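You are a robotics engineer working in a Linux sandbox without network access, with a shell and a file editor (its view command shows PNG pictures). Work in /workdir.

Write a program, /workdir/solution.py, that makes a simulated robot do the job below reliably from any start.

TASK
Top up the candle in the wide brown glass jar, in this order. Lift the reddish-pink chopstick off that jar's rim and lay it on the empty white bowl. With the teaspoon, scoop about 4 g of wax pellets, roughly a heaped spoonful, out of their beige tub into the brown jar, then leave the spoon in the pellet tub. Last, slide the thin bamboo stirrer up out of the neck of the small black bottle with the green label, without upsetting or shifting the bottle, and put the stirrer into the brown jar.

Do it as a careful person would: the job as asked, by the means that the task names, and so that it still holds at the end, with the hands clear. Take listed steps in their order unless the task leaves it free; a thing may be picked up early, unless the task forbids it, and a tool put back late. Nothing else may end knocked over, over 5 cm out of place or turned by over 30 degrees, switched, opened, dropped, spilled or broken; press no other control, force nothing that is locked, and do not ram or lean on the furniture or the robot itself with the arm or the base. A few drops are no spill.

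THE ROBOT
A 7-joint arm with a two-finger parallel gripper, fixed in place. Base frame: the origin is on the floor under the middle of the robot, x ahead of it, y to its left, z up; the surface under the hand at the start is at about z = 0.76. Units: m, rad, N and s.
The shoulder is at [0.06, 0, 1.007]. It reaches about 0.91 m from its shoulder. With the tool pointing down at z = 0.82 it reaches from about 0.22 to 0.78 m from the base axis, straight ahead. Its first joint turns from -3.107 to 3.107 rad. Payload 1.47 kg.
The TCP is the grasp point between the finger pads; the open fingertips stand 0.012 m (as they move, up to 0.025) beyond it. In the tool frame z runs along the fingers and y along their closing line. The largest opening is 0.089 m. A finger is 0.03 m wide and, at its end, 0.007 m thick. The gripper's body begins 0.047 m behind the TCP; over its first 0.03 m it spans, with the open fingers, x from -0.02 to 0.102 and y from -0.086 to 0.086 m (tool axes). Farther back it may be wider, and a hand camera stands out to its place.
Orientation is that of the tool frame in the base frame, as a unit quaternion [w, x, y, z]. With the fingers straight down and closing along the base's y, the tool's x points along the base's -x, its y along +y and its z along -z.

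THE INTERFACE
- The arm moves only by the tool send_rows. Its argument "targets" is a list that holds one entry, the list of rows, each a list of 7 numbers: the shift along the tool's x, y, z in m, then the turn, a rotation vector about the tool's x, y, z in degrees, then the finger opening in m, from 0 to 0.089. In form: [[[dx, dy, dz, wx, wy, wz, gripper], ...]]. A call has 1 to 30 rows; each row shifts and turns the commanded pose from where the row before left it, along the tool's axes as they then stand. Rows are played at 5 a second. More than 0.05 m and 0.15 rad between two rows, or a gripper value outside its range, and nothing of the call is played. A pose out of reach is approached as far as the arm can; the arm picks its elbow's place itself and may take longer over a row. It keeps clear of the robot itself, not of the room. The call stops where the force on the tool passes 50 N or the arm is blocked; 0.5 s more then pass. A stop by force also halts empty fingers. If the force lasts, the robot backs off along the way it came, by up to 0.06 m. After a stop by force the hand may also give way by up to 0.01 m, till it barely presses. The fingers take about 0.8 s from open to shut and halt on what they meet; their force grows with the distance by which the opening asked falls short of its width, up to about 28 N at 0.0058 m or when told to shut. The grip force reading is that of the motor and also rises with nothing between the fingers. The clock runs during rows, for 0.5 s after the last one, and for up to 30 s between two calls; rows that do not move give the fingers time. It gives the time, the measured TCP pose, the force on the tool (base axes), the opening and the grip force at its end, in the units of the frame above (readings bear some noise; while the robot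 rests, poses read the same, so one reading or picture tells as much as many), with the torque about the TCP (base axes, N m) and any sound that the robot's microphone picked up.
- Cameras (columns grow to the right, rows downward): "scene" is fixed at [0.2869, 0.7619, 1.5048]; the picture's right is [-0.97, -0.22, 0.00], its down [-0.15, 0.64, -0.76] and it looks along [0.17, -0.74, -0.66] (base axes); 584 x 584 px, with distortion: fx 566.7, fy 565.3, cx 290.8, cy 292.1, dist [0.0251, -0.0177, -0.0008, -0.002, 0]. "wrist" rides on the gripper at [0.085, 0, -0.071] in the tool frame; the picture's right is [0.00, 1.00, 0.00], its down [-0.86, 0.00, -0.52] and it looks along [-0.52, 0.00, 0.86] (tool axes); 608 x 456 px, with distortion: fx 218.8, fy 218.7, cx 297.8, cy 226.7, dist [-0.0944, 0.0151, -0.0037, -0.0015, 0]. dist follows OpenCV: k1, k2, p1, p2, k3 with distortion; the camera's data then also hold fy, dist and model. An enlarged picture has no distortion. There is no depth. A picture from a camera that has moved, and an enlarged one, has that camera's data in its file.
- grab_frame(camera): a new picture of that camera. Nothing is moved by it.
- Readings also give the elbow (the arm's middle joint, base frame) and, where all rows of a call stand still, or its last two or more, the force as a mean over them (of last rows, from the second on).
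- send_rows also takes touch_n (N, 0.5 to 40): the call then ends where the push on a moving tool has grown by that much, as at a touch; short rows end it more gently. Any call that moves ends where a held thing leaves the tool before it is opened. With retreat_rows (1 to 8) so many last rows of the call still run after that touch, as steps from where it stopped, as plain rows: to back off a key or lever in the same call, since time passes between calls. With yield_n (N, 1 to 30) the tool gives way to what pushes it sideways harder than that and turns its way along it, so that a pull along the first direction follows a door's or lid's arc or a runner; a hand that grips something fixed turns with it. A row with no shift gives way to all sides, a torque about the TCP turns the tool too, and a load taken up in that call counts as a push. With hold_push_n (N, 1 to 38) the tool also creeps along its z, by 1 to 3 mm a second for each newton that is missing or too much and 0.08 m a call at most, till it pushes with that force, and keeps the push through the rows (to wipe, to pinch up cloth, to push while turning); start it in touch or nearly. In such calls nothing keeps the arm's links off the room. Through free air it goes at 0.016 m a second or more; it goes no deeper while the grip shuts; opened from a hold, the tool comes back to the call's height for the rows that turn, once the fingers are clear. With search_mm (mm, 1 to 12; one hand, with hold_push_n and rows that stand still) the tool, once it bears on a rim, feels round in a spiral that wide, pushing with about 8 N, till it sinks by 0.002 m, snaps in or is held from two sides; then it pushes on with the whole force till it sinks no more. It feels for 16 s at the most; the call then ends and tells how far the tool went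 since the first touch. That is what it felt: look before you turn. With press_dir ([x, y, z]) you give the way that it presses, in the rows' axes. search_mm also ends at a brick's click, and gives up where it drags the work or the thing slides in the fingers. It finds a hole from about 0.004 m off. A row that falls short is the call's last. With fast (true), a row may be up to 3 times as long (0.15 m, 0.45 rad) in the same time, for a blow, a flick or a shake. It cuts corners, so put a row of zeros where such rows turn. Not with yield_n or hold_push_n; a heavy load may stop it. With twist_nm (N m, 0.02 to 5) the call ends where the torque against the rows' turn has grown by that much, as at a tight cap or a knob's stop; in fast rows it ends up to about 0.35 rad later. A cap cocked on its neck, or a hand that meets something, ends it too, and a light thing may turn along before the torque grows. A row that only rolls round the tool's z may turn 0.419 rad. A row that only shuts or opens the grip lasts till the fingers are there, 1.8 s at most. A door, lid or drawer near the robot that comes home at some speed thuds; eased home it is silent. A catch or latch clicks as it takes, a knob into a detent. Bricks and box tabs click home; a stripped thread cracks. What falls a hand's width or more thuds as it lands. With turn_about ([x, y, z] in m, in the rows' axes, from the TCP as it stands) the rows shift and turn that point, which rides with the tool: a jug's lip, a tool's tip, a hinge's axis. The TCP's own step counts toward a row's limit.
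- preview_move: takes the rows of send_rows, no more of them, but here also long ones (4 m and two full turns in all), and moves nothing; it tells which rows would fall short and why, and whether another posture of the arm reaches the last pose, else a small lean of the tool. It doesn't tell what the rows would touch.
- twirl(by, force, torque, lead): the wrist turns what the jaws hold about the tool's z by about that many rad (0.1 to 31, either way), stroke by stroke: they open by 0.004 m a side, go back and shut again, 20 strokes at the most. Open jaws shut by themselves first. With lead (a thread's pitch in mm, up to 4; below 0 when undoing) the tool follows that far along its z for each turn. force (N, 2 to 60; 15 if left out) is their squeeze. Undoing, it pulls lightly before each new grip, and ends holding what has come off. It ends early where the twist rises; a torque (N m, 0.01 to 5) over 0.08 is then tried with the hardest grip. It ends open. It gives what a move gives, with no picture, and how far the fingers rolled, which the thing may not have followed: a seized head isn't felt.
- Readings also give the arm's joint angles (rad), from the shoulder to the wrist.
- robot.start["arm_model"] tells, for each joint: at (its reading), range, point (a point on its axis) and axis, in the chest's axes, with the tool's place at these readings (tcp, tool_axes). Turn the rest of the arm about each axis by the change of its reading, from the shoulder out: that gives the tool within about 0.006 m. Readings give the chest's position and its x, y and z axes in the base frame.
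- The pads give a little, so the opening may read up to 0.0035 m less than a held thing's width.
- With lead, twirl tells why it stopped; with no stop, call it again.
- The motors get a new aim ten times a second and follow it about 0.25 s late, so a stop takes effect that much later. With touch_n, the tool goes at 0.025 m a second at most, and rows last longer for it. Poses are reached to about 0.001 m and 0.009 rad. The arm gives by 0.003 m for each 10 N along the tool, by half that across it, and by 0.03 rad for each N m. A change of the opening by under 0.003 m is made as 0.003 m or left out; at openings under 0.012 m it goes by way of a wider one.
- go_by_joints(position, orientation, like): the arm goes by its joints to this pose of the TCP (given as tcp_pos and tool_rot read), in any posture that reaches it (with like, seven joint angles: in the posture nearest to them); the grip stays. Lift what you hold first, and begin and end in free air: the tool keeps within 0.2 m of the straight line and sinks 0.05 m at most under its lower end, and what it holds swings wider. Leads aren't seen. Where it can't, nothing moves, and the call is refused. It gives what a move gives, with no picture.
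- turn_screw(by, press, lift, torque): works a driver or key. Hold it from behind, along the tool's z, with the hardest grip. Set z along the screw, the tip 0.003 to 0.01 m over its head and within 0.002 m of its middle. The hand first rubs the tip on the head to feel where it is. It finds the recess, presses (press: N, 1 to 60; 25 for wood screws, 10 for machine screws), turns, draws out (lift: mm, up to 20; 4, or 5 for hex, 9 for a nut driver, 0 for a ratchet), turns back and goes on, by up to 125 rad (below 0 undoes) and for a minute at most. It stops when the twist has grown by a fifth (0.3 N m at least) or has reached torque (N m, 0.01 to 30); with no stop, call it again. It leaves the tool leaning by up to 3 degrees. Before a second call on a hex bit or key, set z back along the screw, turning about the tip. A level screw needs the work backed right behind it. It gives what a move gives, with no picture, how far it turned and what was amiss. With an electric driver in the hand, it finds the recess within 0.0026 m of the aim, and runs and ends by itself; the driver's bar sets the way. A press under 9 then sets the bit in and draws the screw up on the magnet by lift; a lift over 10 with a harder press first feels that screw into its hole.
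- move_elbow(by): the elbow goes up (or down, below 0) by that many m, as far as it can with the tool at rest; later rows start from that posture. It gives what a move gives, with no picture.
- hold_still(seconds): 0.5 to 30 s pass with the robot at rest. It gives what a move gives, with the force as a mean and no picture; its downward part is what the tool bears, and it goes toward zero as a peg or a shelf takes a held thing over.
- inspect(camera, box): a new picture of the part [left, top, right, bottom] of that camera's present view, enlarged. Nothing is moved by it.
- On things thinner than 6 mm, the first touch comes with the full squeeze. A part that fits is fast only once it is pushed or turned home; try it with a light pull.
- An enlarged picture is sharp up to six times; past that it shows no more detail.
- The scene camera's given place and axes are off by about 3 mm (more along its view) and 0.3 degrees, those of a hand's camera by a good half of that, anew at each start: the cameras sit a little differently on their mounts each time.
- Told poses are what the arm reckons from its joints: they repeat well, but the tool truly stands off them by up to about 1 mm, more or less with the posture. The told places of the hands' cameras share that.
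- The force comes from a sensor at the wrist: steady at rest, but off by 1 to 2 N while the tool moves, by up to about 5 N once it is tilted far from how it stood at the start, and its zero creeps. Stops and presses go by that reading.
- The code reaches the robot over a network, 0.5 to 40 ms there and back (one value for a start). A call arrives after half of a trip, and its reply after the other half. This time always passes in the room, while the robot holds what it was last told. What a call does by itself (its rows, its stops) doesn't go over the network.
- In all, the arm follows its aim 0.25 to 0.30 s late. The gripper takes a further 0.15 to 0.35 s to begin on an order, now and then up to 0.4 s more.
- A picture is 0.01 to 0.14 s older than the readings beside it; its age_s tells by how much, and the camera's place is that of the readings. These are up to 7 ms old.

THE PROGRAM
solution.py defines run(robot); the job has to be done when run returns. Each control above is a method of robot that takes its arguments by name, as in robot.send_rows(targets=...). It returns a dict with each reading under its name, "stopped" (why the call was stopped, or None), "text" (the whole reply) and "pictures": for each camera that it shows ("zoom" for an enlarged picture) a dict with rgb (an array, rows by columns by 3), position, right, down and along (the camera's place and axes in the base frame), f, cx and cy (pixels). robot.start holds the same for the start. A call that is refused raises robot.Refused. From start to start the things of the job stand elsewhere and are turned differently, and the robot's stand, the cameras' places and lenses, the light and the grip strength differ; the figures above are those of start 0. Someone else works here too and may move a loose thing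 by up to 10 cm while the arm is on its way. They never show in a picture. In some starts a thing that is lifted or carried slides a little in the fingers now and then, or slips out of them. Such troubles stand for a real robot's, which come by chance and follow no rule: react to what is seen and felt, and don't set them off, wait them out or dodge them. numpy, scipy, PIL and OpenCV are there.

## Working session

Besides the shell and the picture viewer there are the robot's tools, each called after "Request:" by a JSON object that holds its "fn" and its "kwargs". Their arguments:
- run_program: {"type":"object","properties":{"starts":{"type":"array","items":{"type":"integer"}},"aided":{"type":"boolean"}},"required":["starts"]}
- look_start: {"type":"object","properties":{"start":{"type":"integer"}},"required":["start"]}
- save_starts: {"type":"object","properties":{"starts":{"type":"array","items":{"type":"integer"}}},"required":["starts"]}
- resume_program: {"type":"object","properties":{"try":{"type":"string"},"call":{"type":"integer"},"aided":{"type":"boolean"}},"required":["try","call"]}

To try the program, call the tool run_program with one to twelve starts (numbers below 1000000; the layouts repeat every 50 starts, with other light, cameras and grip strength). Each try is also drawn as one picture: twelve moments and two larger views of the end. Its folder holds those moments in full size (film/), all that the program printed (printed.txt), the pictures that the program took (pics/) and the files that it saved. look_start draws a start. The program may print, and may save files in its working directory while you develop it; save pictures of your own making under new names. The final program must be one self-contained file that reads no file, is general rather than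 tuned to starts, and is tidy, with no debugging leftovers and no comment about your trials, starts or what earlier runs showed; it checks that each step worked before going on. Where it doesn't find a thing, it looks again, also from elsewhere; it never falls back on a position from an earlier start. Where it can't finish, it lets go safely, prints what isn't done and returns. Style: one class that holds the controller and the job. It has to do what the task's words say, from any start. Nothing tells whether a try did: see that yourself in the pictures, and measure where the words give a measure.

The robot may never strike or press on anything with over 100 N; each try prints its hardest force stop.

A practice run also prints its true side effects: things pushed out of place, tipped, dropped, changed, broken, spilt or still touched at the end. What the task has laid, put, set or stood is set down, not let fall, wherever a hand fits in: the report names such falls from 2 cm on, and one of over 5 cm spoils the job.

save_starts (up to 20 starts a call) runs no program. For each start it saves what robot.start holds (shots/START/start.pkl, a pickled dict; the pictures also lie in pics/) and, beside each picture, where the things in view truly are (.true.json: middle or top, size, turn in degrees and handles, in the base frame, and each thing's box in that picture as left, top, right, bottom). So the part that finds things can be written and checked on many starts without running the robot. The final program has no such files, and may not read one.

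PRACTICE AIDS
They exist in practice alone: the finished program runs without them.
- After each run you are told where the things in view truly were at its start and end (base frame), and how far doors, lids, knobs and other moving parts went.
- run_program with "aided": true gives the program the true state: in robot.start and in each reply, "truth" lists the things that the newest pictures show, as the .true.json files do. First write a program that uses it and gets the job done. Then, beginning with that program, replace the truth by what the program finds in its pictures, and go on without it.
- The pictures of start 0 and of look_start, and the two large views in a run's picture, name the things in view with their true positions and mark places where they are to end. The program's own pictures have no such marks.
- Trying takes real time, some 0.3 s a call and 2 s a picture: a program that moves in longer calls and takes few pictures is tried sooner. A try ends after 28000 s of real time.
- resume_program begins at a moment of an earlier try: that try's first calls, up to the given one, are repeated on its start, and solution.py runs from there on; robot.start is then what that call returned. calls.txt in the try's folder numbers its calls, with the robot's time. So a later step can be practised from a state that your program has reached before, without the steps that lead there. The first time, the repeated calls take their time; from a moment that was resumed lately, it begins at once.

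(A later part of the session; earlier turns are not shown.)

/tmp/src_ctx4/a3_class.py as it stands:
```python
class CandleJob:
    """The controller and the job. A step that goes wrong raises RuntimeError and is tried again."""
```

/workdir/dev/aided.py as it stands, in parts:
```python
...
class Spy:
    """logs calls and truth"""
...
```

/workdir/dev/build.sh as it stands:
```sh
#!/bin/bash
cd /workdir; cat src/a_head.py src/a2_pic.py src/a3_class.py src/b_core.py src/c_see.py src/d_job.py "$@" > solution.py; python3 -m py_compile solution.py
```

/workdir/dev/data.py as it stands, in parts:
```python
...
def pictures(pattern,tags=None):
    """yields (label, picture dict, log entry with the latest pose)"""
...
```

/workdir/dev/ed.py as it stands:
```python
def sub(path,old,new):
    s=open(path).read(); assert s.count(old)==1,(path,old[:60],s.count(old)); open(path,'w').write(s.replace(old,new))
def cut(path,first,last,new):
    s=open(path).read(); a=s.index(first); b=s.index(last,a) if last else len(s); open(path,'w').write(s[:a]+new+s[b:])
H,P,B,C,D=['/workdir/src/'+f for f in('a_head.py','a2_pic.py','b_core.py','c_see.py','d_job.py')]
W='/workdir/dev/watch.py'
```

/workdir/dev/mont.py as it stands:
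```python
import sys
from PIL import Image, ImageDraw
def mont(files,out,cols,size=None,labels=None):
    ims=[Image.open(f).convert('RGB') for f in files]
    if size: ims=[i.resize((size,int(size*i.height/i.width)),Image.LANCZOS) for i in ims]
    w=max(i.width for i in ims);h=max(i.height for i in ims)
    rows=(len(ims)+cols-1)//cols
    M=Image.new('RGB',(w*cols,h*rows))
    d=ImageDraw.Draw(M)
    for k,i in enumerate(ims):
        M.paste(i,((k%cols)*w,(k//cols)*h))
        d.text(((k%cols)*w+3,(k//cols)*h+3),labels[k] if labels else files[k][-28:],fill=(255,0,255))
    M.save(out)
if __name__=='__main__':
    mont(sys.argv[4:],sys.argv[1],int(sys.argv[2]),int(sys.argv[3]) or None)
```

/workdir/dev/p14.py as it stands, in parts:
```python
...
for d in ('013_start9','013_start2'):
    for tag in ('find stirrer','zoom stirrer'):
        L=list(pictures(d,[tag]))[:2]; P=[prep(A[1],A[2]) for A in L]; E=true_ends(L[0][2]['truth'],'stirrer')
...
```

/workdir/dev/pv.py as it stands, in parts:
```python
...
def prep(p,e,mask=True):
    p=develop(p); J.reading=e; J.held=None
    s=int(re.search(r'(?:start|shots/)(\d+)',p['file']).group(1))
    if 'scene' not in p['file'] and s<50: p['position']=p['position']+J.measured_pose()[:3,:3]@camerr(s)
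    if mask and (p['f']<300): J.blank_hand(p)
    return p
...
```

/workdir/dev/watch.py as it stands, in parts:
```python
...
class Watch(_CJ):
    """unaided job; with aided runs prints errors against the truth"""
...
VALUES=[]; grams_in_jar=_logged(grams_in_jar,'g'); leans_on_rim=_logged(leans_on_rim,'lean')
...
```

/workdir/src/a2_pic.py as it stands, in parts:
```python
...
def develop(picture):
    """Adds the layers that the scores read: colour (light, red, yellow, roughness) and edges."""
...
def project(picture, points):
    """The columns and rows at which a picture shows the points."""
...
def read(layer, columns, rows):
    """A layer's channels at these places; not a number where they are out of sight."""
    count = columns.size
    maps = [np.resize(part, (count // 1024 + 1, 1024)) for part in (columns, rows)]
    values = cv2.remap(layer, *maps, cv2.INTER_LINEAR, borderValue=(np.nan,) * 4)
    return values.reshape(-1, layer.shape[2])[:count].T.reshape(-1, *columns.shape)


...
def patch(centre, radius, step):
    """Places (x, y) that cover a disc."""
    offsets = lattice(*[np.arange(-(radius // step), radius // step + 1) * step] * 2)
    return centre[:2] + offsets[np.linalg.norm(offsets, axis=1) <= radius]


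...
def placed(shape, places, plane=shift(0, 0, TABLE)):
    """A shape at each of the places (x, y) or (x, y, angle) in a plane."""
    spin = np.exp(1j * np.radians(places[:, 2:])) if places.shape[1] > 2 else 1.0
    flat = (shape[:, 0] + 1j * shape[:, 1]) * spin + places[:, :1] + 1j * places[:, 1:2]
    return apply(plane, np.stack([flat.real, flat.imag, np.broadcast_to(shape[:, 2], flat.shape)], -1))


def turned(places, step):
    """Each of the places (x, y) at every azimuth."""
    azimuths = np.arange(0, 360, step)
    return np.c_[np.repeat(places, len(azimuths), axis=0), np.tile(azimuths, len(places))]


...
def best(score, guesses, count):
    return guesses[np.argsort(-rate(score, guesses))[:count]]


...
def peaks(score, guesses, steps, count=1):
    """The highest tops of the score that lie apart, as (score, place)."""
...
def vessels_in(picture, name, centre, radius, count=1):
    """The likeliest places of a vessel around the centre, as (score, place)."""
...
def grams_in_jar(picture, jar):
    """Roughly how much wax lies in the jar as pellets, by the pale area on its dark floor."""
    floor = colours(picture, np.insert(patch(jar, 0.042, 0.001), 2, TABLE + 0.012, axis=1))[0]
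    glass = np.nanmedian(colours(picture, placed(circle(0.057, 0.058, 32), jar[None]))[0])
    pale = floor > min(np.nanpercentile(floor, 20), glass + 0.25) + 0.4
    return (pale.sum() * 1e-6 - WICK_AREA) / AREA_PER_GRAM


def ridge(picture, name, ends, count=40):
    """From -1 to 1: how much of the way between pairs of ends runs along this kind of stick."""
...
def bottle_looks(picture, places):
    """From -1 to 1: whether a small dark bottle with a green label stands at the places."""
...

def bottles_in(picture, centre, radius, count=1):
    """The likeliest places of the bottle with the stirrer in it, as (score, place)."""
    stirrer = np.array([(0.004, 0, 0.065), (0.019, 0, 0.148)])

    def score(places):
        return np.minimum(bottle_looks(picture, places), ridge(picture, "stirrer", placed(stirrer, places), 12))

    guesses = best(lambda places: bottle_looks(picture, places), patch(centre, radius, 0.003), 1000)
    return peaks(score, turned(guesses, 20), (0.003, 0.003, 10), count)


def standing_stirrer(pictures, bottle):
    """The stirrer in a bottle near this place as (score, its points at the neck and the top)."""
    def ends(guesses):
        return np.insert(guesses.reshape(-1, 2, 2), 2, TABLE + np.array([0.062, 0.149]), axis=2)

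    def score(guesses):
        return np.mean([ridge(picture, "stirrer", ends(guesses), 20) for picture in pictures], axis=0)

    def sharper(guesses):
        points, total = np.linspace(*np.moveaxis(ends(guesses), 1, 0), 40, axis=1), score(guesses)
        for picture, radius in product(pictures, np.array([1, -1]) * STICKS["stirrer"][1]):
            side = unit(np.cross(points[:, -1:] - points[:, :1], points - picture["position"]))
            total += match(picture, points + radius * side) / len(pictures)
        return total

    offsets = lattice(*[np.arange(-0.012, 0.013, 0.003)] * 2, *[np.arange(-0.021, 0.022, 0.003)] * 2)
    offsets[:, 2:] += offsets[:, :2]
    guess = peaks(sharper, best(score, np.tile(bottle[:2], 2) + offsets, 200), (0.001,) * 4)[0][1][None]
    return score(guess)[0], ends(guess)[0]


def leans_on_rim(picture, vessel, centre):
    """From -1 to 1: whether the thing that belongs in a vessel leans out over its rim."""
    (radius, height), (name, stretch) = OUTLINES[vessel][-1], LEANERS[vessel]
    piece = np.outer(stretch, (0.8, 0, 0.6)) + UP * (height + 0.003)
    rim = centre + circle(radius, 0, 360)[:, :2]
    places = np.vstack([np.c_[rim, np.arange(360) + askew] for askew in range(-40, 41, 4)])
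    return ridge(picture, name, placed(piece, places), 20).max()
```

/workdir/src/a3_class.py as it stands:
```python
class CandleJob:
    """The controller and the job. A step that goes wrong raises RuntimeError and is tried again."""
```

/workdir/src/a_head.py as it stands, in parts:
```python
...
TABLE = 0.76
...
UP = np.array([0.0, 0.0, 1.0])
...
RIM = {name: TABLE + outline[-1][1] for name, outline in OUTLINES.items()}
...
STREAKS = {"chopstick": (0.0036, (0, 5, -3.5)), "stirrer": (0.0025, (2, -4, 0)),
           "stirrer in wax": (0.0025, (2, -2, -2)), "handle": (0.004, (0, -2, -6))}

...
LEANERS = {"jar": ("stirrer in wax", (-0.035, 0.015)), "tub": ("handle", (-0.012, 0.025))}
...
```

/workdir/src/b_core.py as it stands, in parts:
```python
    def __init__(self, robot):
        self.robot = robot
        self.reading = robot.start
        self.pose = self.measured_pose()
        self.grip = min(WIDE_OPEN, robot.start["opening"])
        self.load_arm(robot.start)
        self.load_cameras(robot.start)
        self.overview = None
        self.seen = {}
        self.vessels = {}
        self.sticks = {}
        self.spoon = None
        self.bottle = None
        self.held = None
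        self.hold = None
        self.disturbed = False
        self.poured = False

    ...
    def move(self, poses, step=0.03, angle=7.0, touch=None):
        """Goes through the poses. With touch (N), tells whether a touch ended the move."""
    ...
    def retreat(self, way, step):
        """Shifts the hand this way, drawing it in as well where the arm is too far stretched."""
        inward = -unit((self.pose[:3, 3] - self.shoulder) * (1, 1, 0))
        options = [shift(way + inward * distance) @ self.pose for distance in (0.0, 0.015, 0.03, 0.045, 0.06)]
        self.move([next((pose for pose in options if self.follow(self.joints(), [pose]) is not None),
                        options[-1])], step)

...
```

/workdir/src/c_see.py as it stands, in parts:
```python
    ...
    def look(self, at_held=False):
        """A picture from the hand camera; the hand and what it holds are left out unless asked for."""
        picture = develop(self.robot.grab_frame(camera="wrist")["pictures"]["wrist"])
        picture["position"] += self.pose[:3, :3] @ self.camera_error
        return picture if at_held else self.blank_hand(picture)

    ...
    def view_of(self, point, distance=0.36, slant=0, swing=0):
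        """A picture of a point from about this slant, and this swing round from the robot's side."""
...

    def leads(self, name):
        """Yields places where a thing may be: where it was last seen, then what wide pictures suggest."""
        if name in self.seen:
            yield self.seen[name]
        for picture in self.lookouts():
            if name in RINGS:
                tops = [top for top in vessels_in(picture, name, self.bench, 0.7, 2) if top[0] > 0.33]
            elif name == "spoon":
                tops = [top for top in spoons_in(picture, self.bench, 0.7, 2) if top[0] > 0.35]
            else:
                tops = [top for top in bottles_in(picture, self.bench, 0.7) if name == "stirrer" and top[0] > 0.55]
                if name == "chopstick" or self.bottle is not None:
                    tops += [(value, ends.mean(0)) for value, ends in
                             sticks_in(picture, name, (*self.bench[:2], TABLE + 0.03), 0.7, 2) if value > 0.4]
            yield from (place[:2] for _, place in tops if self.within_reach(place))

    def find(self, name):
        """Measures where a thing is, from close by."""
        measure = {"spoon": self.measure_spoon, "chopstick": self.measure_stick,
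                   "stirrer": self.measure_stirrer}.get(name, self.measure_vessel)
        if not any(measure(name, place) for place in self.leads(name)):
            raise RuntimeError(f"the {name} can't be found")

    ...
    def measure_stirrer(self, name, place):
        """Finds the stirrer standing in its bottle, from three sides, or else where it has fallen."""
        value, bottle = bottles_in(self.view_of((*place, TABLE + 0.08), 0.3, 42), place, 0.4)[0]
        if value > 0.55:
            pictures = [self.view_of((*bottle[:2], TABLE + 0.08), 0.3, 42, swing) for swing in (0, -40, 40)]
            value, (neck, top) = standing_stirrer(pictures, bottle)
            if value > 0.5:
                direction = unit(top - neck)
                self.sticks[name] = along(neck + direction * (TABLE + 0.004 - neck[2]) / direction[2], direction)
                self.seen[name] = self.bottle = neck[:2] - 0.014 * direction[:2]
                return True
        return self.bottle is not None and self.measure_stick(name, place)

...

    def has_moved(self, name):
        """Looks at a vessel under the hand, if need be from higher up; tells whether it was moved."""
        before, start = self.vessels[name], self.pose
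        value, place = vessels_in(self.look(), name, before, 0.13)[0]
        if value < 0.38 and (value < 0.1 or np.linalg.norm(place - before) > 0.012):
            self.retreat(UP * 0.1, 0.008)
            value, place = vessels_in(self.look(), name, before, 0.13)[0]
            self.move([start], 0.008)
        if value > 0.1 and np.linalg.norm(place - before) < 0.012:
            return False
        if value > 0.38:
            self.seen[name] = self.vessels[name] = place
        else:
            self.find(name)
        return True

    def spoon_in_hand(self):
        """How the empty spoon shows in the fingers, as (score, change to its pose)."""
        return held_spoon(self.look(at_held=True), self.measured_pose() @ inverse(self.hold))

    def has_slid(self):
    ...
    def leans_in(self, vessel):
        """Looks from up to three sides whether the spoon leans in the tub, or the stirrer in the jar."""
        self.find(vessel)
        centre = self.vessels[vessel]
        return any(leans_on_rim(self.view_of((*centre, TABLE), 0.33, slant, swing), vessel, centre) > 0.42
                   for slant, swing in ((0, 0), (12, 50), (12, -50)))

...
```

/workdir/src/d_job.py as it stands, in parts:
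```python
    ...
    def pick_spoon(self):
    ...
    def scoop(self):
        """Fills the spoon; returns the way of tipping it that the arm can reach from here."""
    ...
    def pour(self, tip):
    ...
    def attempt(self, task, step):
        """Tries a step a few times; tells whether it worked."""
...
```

View /workdir/dev/m1.png

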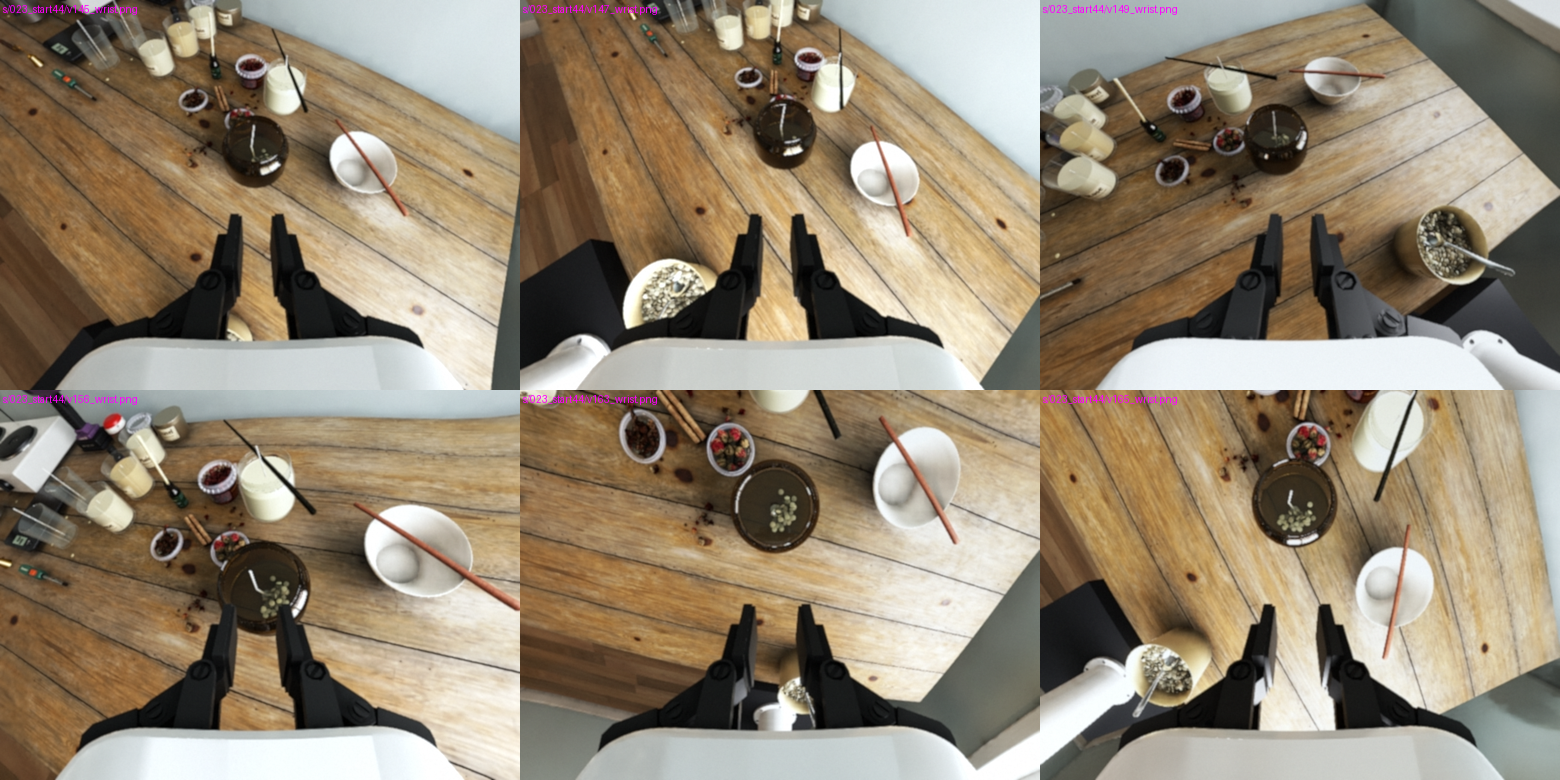

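```bash
cd /workdir; python3 - <<'E'
exec(open('dev/ed.py').read())
cut(P,'def bottles_in(','def standing_stirrer','''def bottle_in(picture, guesses):
    """The likeliest place of the bottle with the stirrer in it, as (score, place)."""
    stirrer = np.array([(0.004, 0, 0.065), (0.019, 0, 0.148)])

    def score(places):
        return np.minimum(bottle_looks(picture, places), ridge(picture, "stirrer", placed(stirrer, places), 12))

    guesses = best(lambda places: bottle_looks(picture, places), guesses, 1000)
    return peaks(score, turned(guesses, 20), (0.003, 0.003, 10))[0]


''')
sub(C,'''                tops = [top for top in bottles_in(picture, self.bench, 0.7) if name == "stirrer" and top[0] > 0.55]
''','''                tops = self.bottles_in(picture, self.bench, 0.7) if name == "stirrer" else []
''')
sub(C,'''    def leads(self, name):''','''    def bottles_in(self, picture, centre, radius):
        """A list of at most one (score, place); a wick in a dark jar must not pass for the stirrer."""
        guesses = patch(centre, radius, 0.003)
        for vessel in self.vessels.values():
            guesses = guesses[np.linalg.norm(guesses - vessel, axis=1) > 0.075]
        return [top for top in [bottle_in(picture, guesses)] if top[0] > 0.55]

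    def leads(self, name):''')
sub(C,'''        value, bottle = bottles_in(self.view_of((*place, TABLE + 0.08), 0.3, 42), place, 0.4)[0]
        if value > 0.55:
''','''        for _, bottle in self.bottles_in(self.view_of((*place, TABLE + 0.08), 0.3, 42), place, 0.4):
''')
E
cat dev/data.py
cat > dev/p29.py <<'E'
from pv import *
last=None; out=[]
for lab,p,e in pictures('runs/0[12][0-9]*',['find stirrer']):
    run=lab.split(':')[0]
    if run==last or int(run[:3])<17: continue
    last=run; t=e['truth']; p=prep(p,e); b=np.array(t['bottle']['centre'][:2]); jar=np.array(t['jar']['centre'][:2])
    g=patch(jar,0.4,0.003)
    for n in('jar','tub','bowl'): g=g[np.linalg.norm(g-t[n]['centre'][:2],axis=1)>0.075]
    v,pl=bottle_in(p,g); v2,p2=bottle_in(p,g[np.linalg.norm(g-b,axis=1)>0.06])
    out.append(f"{run[-2:]}:{v:.2f}/{np.linalg.norm(pl[:2]-b)*1000:.0f}|{v2:.2f}")
print(*out)
E
cd dev; OMP_NUM_THREADS=1 timeout 550 python3 p29.py; cd ..; grep -ho "lean.*calls" runs/019*/printed.txt runs/02[01]*/printed.txt | sed 's/lean//g; s/calls//' | tr '\n' '|'
```

```text
import json,glob,os,numpy as np,cv2
def pictures(pattern,tags=None):
    """yields (label, picture dict, log entry with the latest pose)"""
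    for d in sorted(glob.glob('/workdir/runs/'+pattern)):
        if not os.path.exists(d+'/log.jsonl'): continue
        last={}
        for l in open(d+'/log.jsonl'):
            e=json.loads(l)
            if e['tcp_pos']: last={k:e[k] for k in('tcp_pos','tool_rot','opening')}
            if e['what']=='start': continue
            for k,p in e['pics'].items():
                if tags and not any(e['tag'].startswith(t) for t in tags): continue
                f=f"{d}/v{e['n']:03d}_{k}.png"; p=dict(p); p['rgb']=cv2.imread(f)[...,::-1].copy(); p['file']=f
                yield f"{os.path.basename(d)}:{e['n']}",p,{**e,**last}

0.91 0.81 |0.51 0.81 |0.88 0.93 |0.53 0.98 |0.29 0.85 0.93 |0.86 0.90 |0.91 0.95 |0.88 0.94 |0.75 0.91 |0.89 0.89 |0.21 0.87 0.88 |0.89 0.98 |0.54 0.96 |0.18 0.87 0.99 |0.87 0.95 |0.90 0.96 |0.75 0.88 |0.93 0.95 |0.92 0.93 |0.23 0.54 0.99 |0.87 0.89 |0.75 0.82 |0.22 0.83 0.66 |0.93 0.80 |
```

```bash
cd /workdir; sed -i "s#pictures('runs/0\[12\]\[0-9\]\*'#pictures('0[12][0-9]*'#" dev/p29.py; cd dev; OMP_NUM_THREADS=1 timeout 550 python3 p29.py
cat > p30.py <<'E'
from pv import *
from mont import mont
F=[];L=[]
for lab,p,e in pictures('0[12][0-9]*',['leans tub']):
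    if int(lab[:3])<19: continue
    t=e['truth']; q=prep(p,e); c=np.array(t['tub']['centre'][:2]); v=leans_on_rim(q,'tub',c)
    if v<0.6:
        u,w=project(q,np.r_[c,RIM['tub']][None]); u,w=int(u[0]),int(w[0]); f=f'/tmp/c{len(F)}.png'
        cv2.imwrite(f,p['rgb'][max(0,w-90):w+90,max(0,u-90):u+90,::-1]); F.append(f); L.append(f'{lab[4:]} {v:.2f}')
mont(F,'/workdir/dev/m1.png',5,300,L)
E
OMP_NUM_THREADS=1 python3 p30.py
```

```text
11:0.87/5|0.29 10:0.86/4|0.23 12:0.88/1|0.24 13:0.86/8|0.25 15:0.37/15|0.25 17:0.88/15|0.19 14:0.91/15|0.21 18:0.85/6|0.26 19:0.92/10|0.28 20:0.79/14|0.28 21:0.72/18|0.25 22:0.89/14|0.22 23:0.89/12|0.25 24:0.83/20|0.21 25:0.79/21|0.27 26:0.87/13|0.25 27:0.85/4|0.23 28:0.84/5|0.23 30:0.92/23|0.21 31:0.91/14|0.20 32:0.90/17|0.23 29:0.82/20|0.23 33:0.82/19|0.21 34:0.92/12|0.26 35:0.81/17|0.19 36:0.94/24|0.22 37:0.86/14|0.25 38:0.89/5|0.33 39:0.91/16|0.24 40:0.91/3|0.22 41:0.91/14|0.25 42:0.86/14|0.24 43:0.87/19|0.27 44:0.56/19|0.31 45:0.89/16|0.22 46:0.95/12|0.16
```

View /workdir/dev/m1.png

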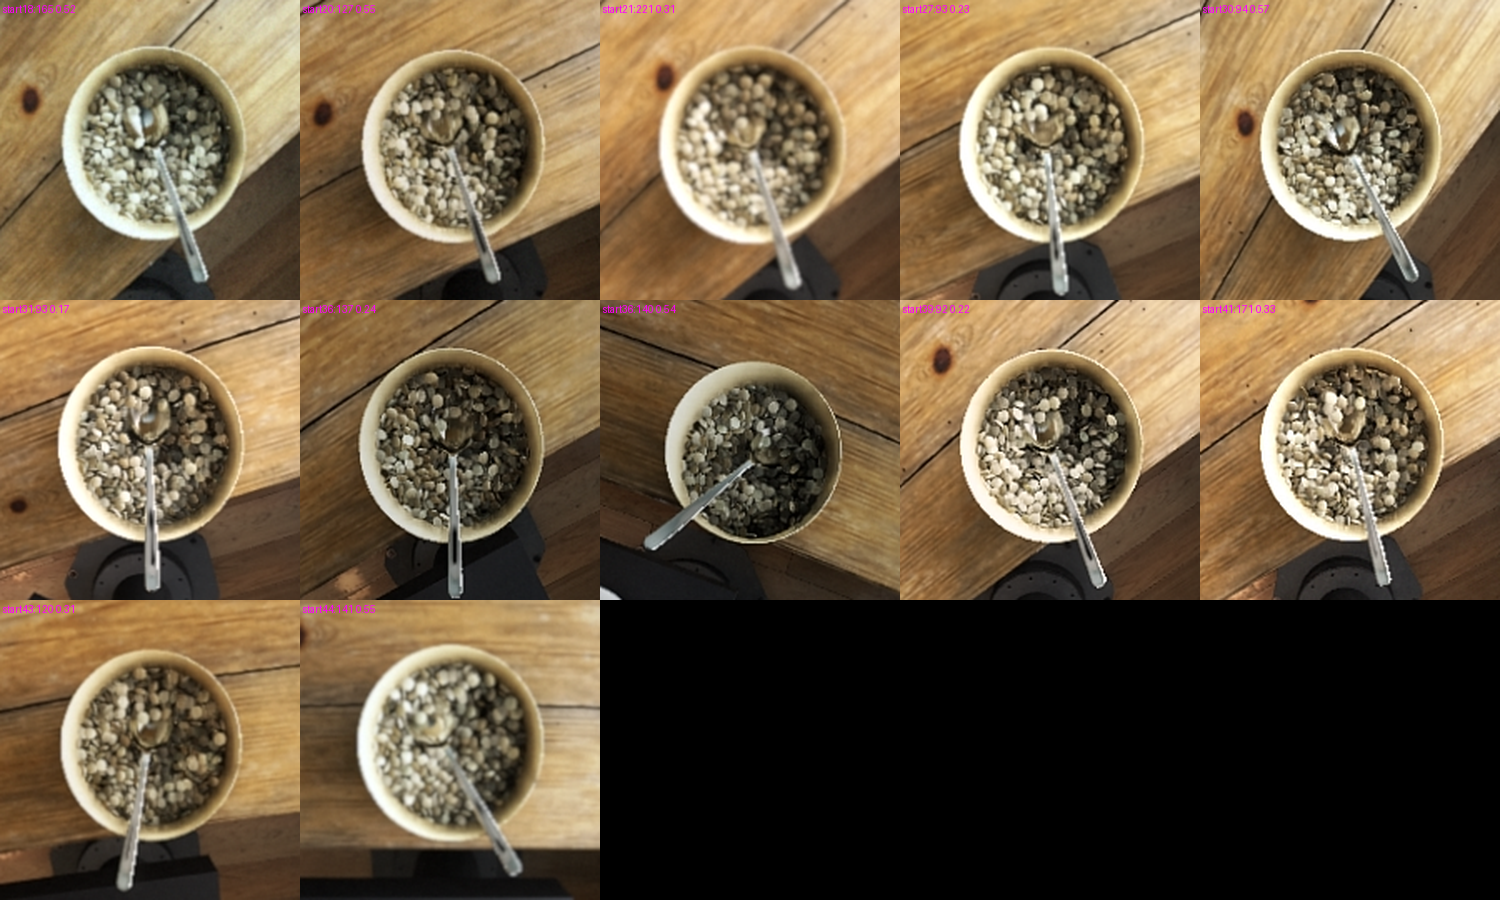

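```bash
cd /workdir/dev; cat > p31.py <<'E'
from pv import *
P=[];N=[]
for lab,p,e in pictures('0[12][0-9]*',['leans tub','find tub']):
    if int(lab[:3])<19: continue
    t=e['truth']
    if 'tub' not in t or np.linalg.norm(np.array(e['tcp_pos'][:2])-t['tub']['centre'][:2])>0.12 or e['tcp_pos'][2]>1.06: continue
    c=np.array(t['tub']['centre'][:2]); inside='spoon' in t and np.linalg.norm(np.array(t['spoon']['centre'][:2])-c)<0.05
    if e['tag'].startswith('leans'): P.append((prep(p,e),c))
    elif not inside and len(N)<40 and int(lab.split(':')[1])<10: N.append((prep(p,e),c))
print(len(P),len(N))
for tint in ((0,-2,-6),(0.7,-2,-6),(1.2,-2,-6),(2,-2,-6),(1.5,-4,-4)):
  for st in ((-0.012,0.025),(-0.004,0.035)):
    STREAKS['handle']=(0.004,tint); LEANERS['tub']=('handle',st)
    a=np.sort([leans_on_rim(p,'tub',c) for p,c in P]); b=np.sort([leans_on_rim(p,'tub',c) for p,c in N])
    print(tint,st,a[:8].round(2),b[-4:].round(2))
E
OMP_NUM_THREADS=1 timeout 570 python3 p31.py
```

```text
30 32
(0, -2, -6) (-0.012, 0.025) [0.17 0.22 0.23 0.24 0.31 0.31 0.33 0.52] [0.28 0.28 0.28 0.33]
(0, -2, -6) (-0.004, 0.035) [0.19 0.2  0.26 0.28 0.28 0.31 0.33 0.34] [0.39 0.44 0.44 0.58]
(0.7, -2, -6) (-0.012, 0.025) [0.39 0.44 0.51 0.52 0.57 0.58 0.62 0.65] [0.28 0.28 0.3  0.37]
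(0.7, -2, -6) (-0.004, 0.035) [0.4  0.44 0.45 0.47 0.53 0.58 0.6  0.63] [0.39 0.44 0.48 0.63]
(1.2, -2, -6) (-0.012, 0.025) [0.52 0.52 0.58 0.59 0.59 0.6  0.61 0.68] [0.29 0.31 0.32 0.4 ]
(1.2, -2, -6) (-0.004, 0.035) [0.63 0.64 0.64 0.64 0.68 0.74 0.75 0.76] [0.41 0.44 0.51 0.67]
(2, -2, -6) (-0.012, 0.025) [0.35 0.5  0.51 0.54 0.55 0.56 0.57 0.58] [0.33 0.34 0.34 0.43]
(2, -2, -6) (-0.004, 0.035) [0.65 0.71 0.72 0.76 0.77 0.77 0.79 0.79] [0.43 0.44 0.55 0.72]
(1.5, -4, -4) (-0.012, 0.025) [0.42 0.52 0.52 0.53 0.54 0.55 0.56 0.57] [0.27 0.28 0.29 0.39]
(1.5, -4, -4) (-0.004, 0.035) [0.65 0.68 0.7  0.71 0.72 0.73 0.76 0.78] [0.38 0.39 0.49 0.65]
```

```bash
cd /workdir; python3 - <<'E'
exec(open('dev/ed.py').read())
sub(H,'"handle": (0.004, (0, -2, -6))','"handle": (0.004, (1.2, -2, -6))')
sub(C,'vessel, centre) > 0.42','vessel, centre) > 0.48')
sub(C,'[bottle_in(picture, guesses)] if top[0] > 0.55]','[bottle_in(picture, guesses)] if top[0] > 0.42]')
import json
for l in open('runs/023_start45/log.jsonl'):
    d=json.loads(l)
    if 203<=d['n']<=226 or 250<=d['n']<=256: print(d['n'],d['what'][:6],d['tag'],d['held'],d['tcp_pos'],d['opening'],d['truth']['stirrer']['centre'],d['truth']['stirrer']['tilt'])
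E
R=runs/023_start45; ls $R/v2[1-5]*
```

```text
203 go_by_  None [0.2842, 0.4797, 0.9964] 0.0259 [0.269, 0.54, 0.762] 90
204 previe  None None None [0.269, 0.54, 0.762] 90
205 send_r  None [0.2853, 0.48, 0.8464] 0.0259 [0.269, 0.54, 0.762] 90
206 grab_f confirm stirrer None None None [0.269, 0.54, 0.762] 90
207 send_r  None [0.2841, 0.4828, 0.8113] 0.0259 [0.269, 0.54, 0.762] 90
208 grab_f confirm stirrer None None None [0.269, 0.54, 0.762] 90
209 send_r  None [0.2841, 0.484, 0.7945] 0.0259 [0.269, 0.54, 0.762] 90
210 send_r  None [0.2829, 0.4848, 0.7925] 0.0259 [0.269, 0.54, 0.762] 90
211 send_r  None [0.2835, 0.485, 0.7865] 0.0259 [0.269, 0.54, 0.762] 90
212 send_r  None [0.2835, 0.4849, 0.7865] 0.0259 [0.269, 0.54, 0.762] 90
213 send_r  None [0.2836, 0.485, 0.7866] 0.0041 [0.269, 0.54, 0.762] 90
214 send_r  stirrer [0.2835, 0.4846, 0.799] 0.0041 [0.268, 0.54, 0.775] 90
215 send_r  stirrer [0.2832, 0.4852, 0.9367] 0.0041 [0.268, 0.54, 0.912] 90
216 previe  stirrer None None [0.268, 0.54, 0.912] 90
217 send_r  stirrer [0.3881, 0.6662, 1.0258] 0.0041 [0.384, 0.66, 0.964] 90
218 grab_f moved jar stirrer None None [0.384, 0.66, 0.964] 90
219 send_r moved jar stirrer [0.3875, 0.6661, 1.1259] 0.0041 [0.384, 0.66, 1.065] 90
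220 grab_f moved jar stirrer None None [0.384, 0.66, 1.065] 90
221 send_r moved jar stirrer [0.3874, 0.6661, 1.0258] 0.0041 [0.384, 0.66, 0.964] 90
222 send_r find jar stirrer [0.3889, 0.6656, 1.0961] 0.0041 [0.385, 0.659, 1.035] 90
223 go_by_ find jar stirrer [0.2549, 0.6008, 1.0425] 0.0041 [0.226, 0.559, 1.007] 114
224 grab_f find jar stirrer None None [0.226, 0.559, 1.007] 114
225 previe  stirrer None None [0.226, 0.559, 1.007] 114
226 send_r  stirrer [0.3884, 0.6652, 1.0265] 0.0041 [0.384, 0.659, 0.965] 90
250 go_by_ find jar stirrer [0.2548, 0.601, 1.0426] 0.0041 [0.227, 0.559, 1.007] 113
251 grab_f find jar stirrer None None [0.227, 0.559, 1.007] 113
252 previe  stirrer None None [0.227, 0.559, 1.007] 113
253 send_r  stirrer [0.3881, 0.6656, 1.0265] 0.0035 [0.385, 0.659, 0.965] 89
254 grab_f moved jar stirrer None None [0.385, 0.659, 0.965] 89
255 send_r moved jar stirrer [0.3884, 0.6658, 1.0444] 0.0 [0.398, 0.683, 0.762] 176
256 send_r moved jar None [0.3885, 0.6657, 1.0443] 0.0259 [0.398, 0.683, 0.762] 180
runs/023_start45/v218_wrist.png
runs/023_start45/v220_wrist.png
runs/023_start45/v224_wrist.png
runs/023_start45/v227_wrist.png
runs/023_start45/v229_wrist.png
runs/023_start45/v233_wrist.png
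runs/023_start45/v236_wrist.png
runs/023_start45/v238_wrist.png
runs/023_start45/v242_wrist.png
runs/023_start45/v245_wrist.png
runs/023_start45/v247_wrist.png
runs/023_start45/v251_wrist.png
runs/023_start45/v254_wrist.png
runs/023_start45/v259_wrist.png
```

```bash
cd /workdir; python3 - <<'E'
exec(open('dev/ed.py').read())
cut(C,'    def has_moved(self, name):','    def spoon_in_hand','''    def has_moved(self, name):
        """Looks at a vessel under the hand, if need be from higher up; tells whether to line up anew."""
        before, start = self.vessels[name], self.pose
        value, place = vessels_in(self.look(), name, before, 0.13)[0]
        if value < 0.38 and (value < 0.1 or np.linalg.norm(place - before) > 0.012):
            self.retreat(UP * 0.1, 0.008)
            value, place = vessels_in(self.look(), name, before, 0.13)[0]
            self.move([start], 0.008)
        if value > 0.1 and np.linalg.norm(place - before) < 0.012:
            return False
        if value > 0.38:
            self.seen[name] = self.vessels[name] = place
        elif self.hidden == (name, self.held):
            return False
        else:
            self.find(name)
            self.hidden = (name, self.held) if np.linalg.norm(self.vessels[name] - before) < 0.012 else None
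        return True

''')
sub('/workdir/src/a3_class.py' if 'self.disturbed = False' in open('/workdir/src/a3_class.py').read() else B,"        self.disturbed = False\n","        self.hidden = None\n        self.disturbed = False\n")
E
grep -o " g[0-9.]*" runs/019*/printed.txt runs/02*/printed.txt | sed 's#runs/##; s#/printed.txt: g#=#; s/_start/:/' | tr '\n' ' '
cd dev; cat > p32.py <<'E'
from pv import *
from mont import mont
R=[]
for lab,p,e in pictures('02[0-9]*',['grams']):
    t=e['truth']; c=np.array(t['jar']['centre'][:2]); q=develop(p); g=grams_in_jar(prep(p,e,False),c)
    u,w=project(q,np.r_[c,TABLE+.012][None]); u,w=int(u[0]),int(w[0]); f=f'/tmp/c{len(R)}.png'
    cv2.imwrite(f,np.clip(p['rgb'][w-34:w+34,u-34:u+34,::-1]*1.6,0,255).astype(np.uint8)); R.append((g,f,f'{lab[4:]} {g:.2f}'))
R.sort(); R=R[:4]+R[len(R)//2:len(R)//2+2]+R[-2:]
mont([r[1] for r in R],'/workdir/dev/m1.png',4,380,[r[2] for r in R])
E
OMP_NUM_THREADS=1 python3 p32.py
```

```text
019:19= 019:20= 019:20= 019:20= 019:20= 019:20= 019:21= 019:21= 019:21= 019:21= 019:21= 019:21= 019:21= 019:21=1.00 019:21=3.87 019:24= 019:24=1.22 019:24=1.89 020:25=4.03 020:26=3.72 020:27=4.24 020:28=4.15 020:29=4.10 020:30=3.43 020:31=3.76 020:32=4.51 021:29=4.80 021:33=4.32 021:34=3.93 021:35=4.18 021:36=2.83 021:37=3.91 021:38=3.76 021:39=4.66 021:40=3.86 022:41=3.89 022:42=3.91 022:43=4.65 022:44= 023:44=4.82 023:45= 023:45= 023:45=4.07 023:46= 023:46= 023:46=3.78 
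```

View /workdir/dev/m1.png

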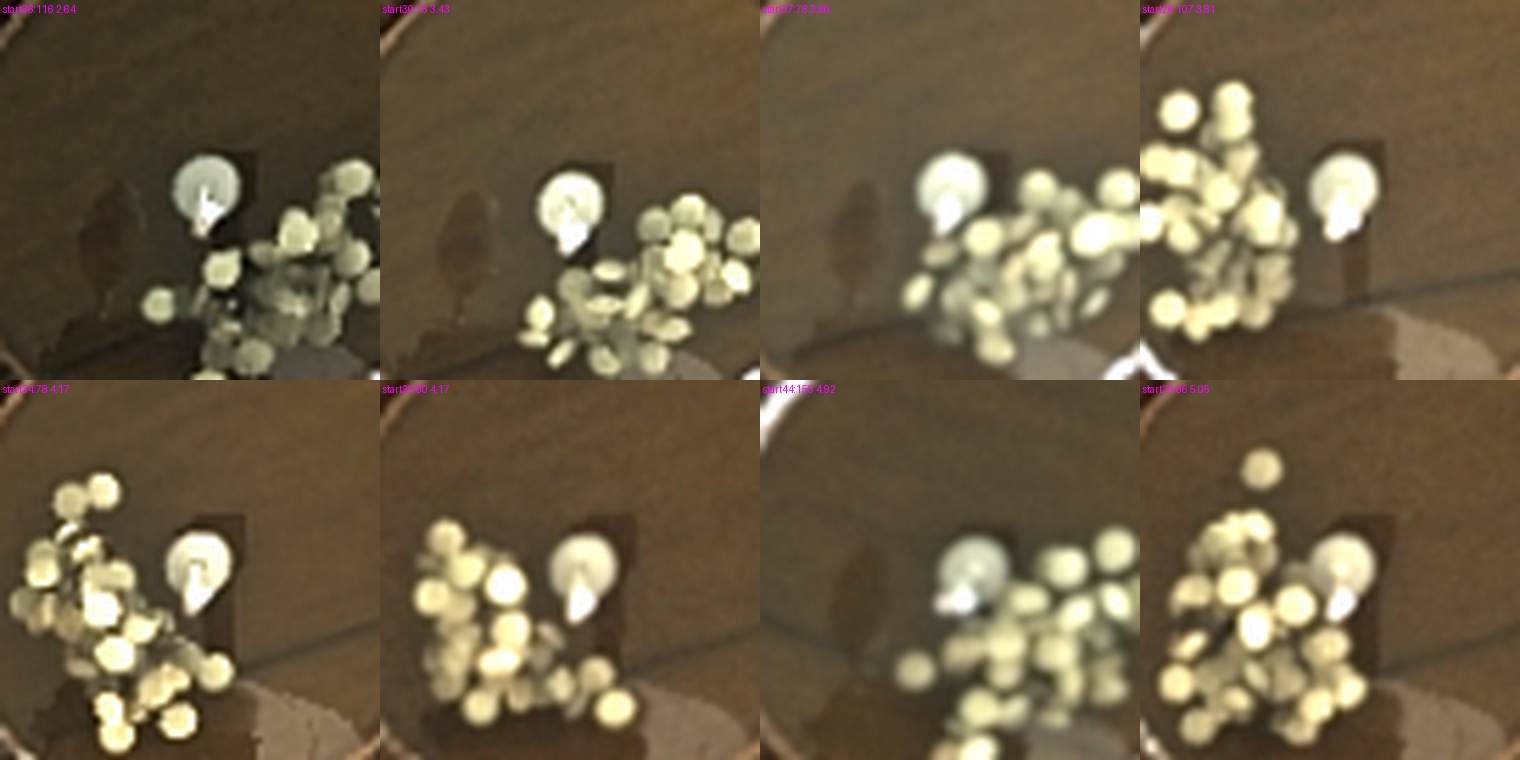

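```bash
cd /workdir
cat > dev/weigh.py <<'E'

def run(robot):
    spy=Spy(robot); job=Watch(spy); spy.job=job
    def step():
        if not job.held:
            for n in ('tub','jar'): job.find(n)
            job.pick_spoon()
        tip=job.scoop(); c=(job.vessels['tub']+job.vessels['jar'])/2; job.vessels['jar']=c
        job.has_moved=lambda n: False; job.pour(tip)
    job.attempt('weigh',step); print(*VALUES)
E
dev/build.sh dev/aided.py dev/watch.py dev/weigh.py
```

```text
(no output)
```

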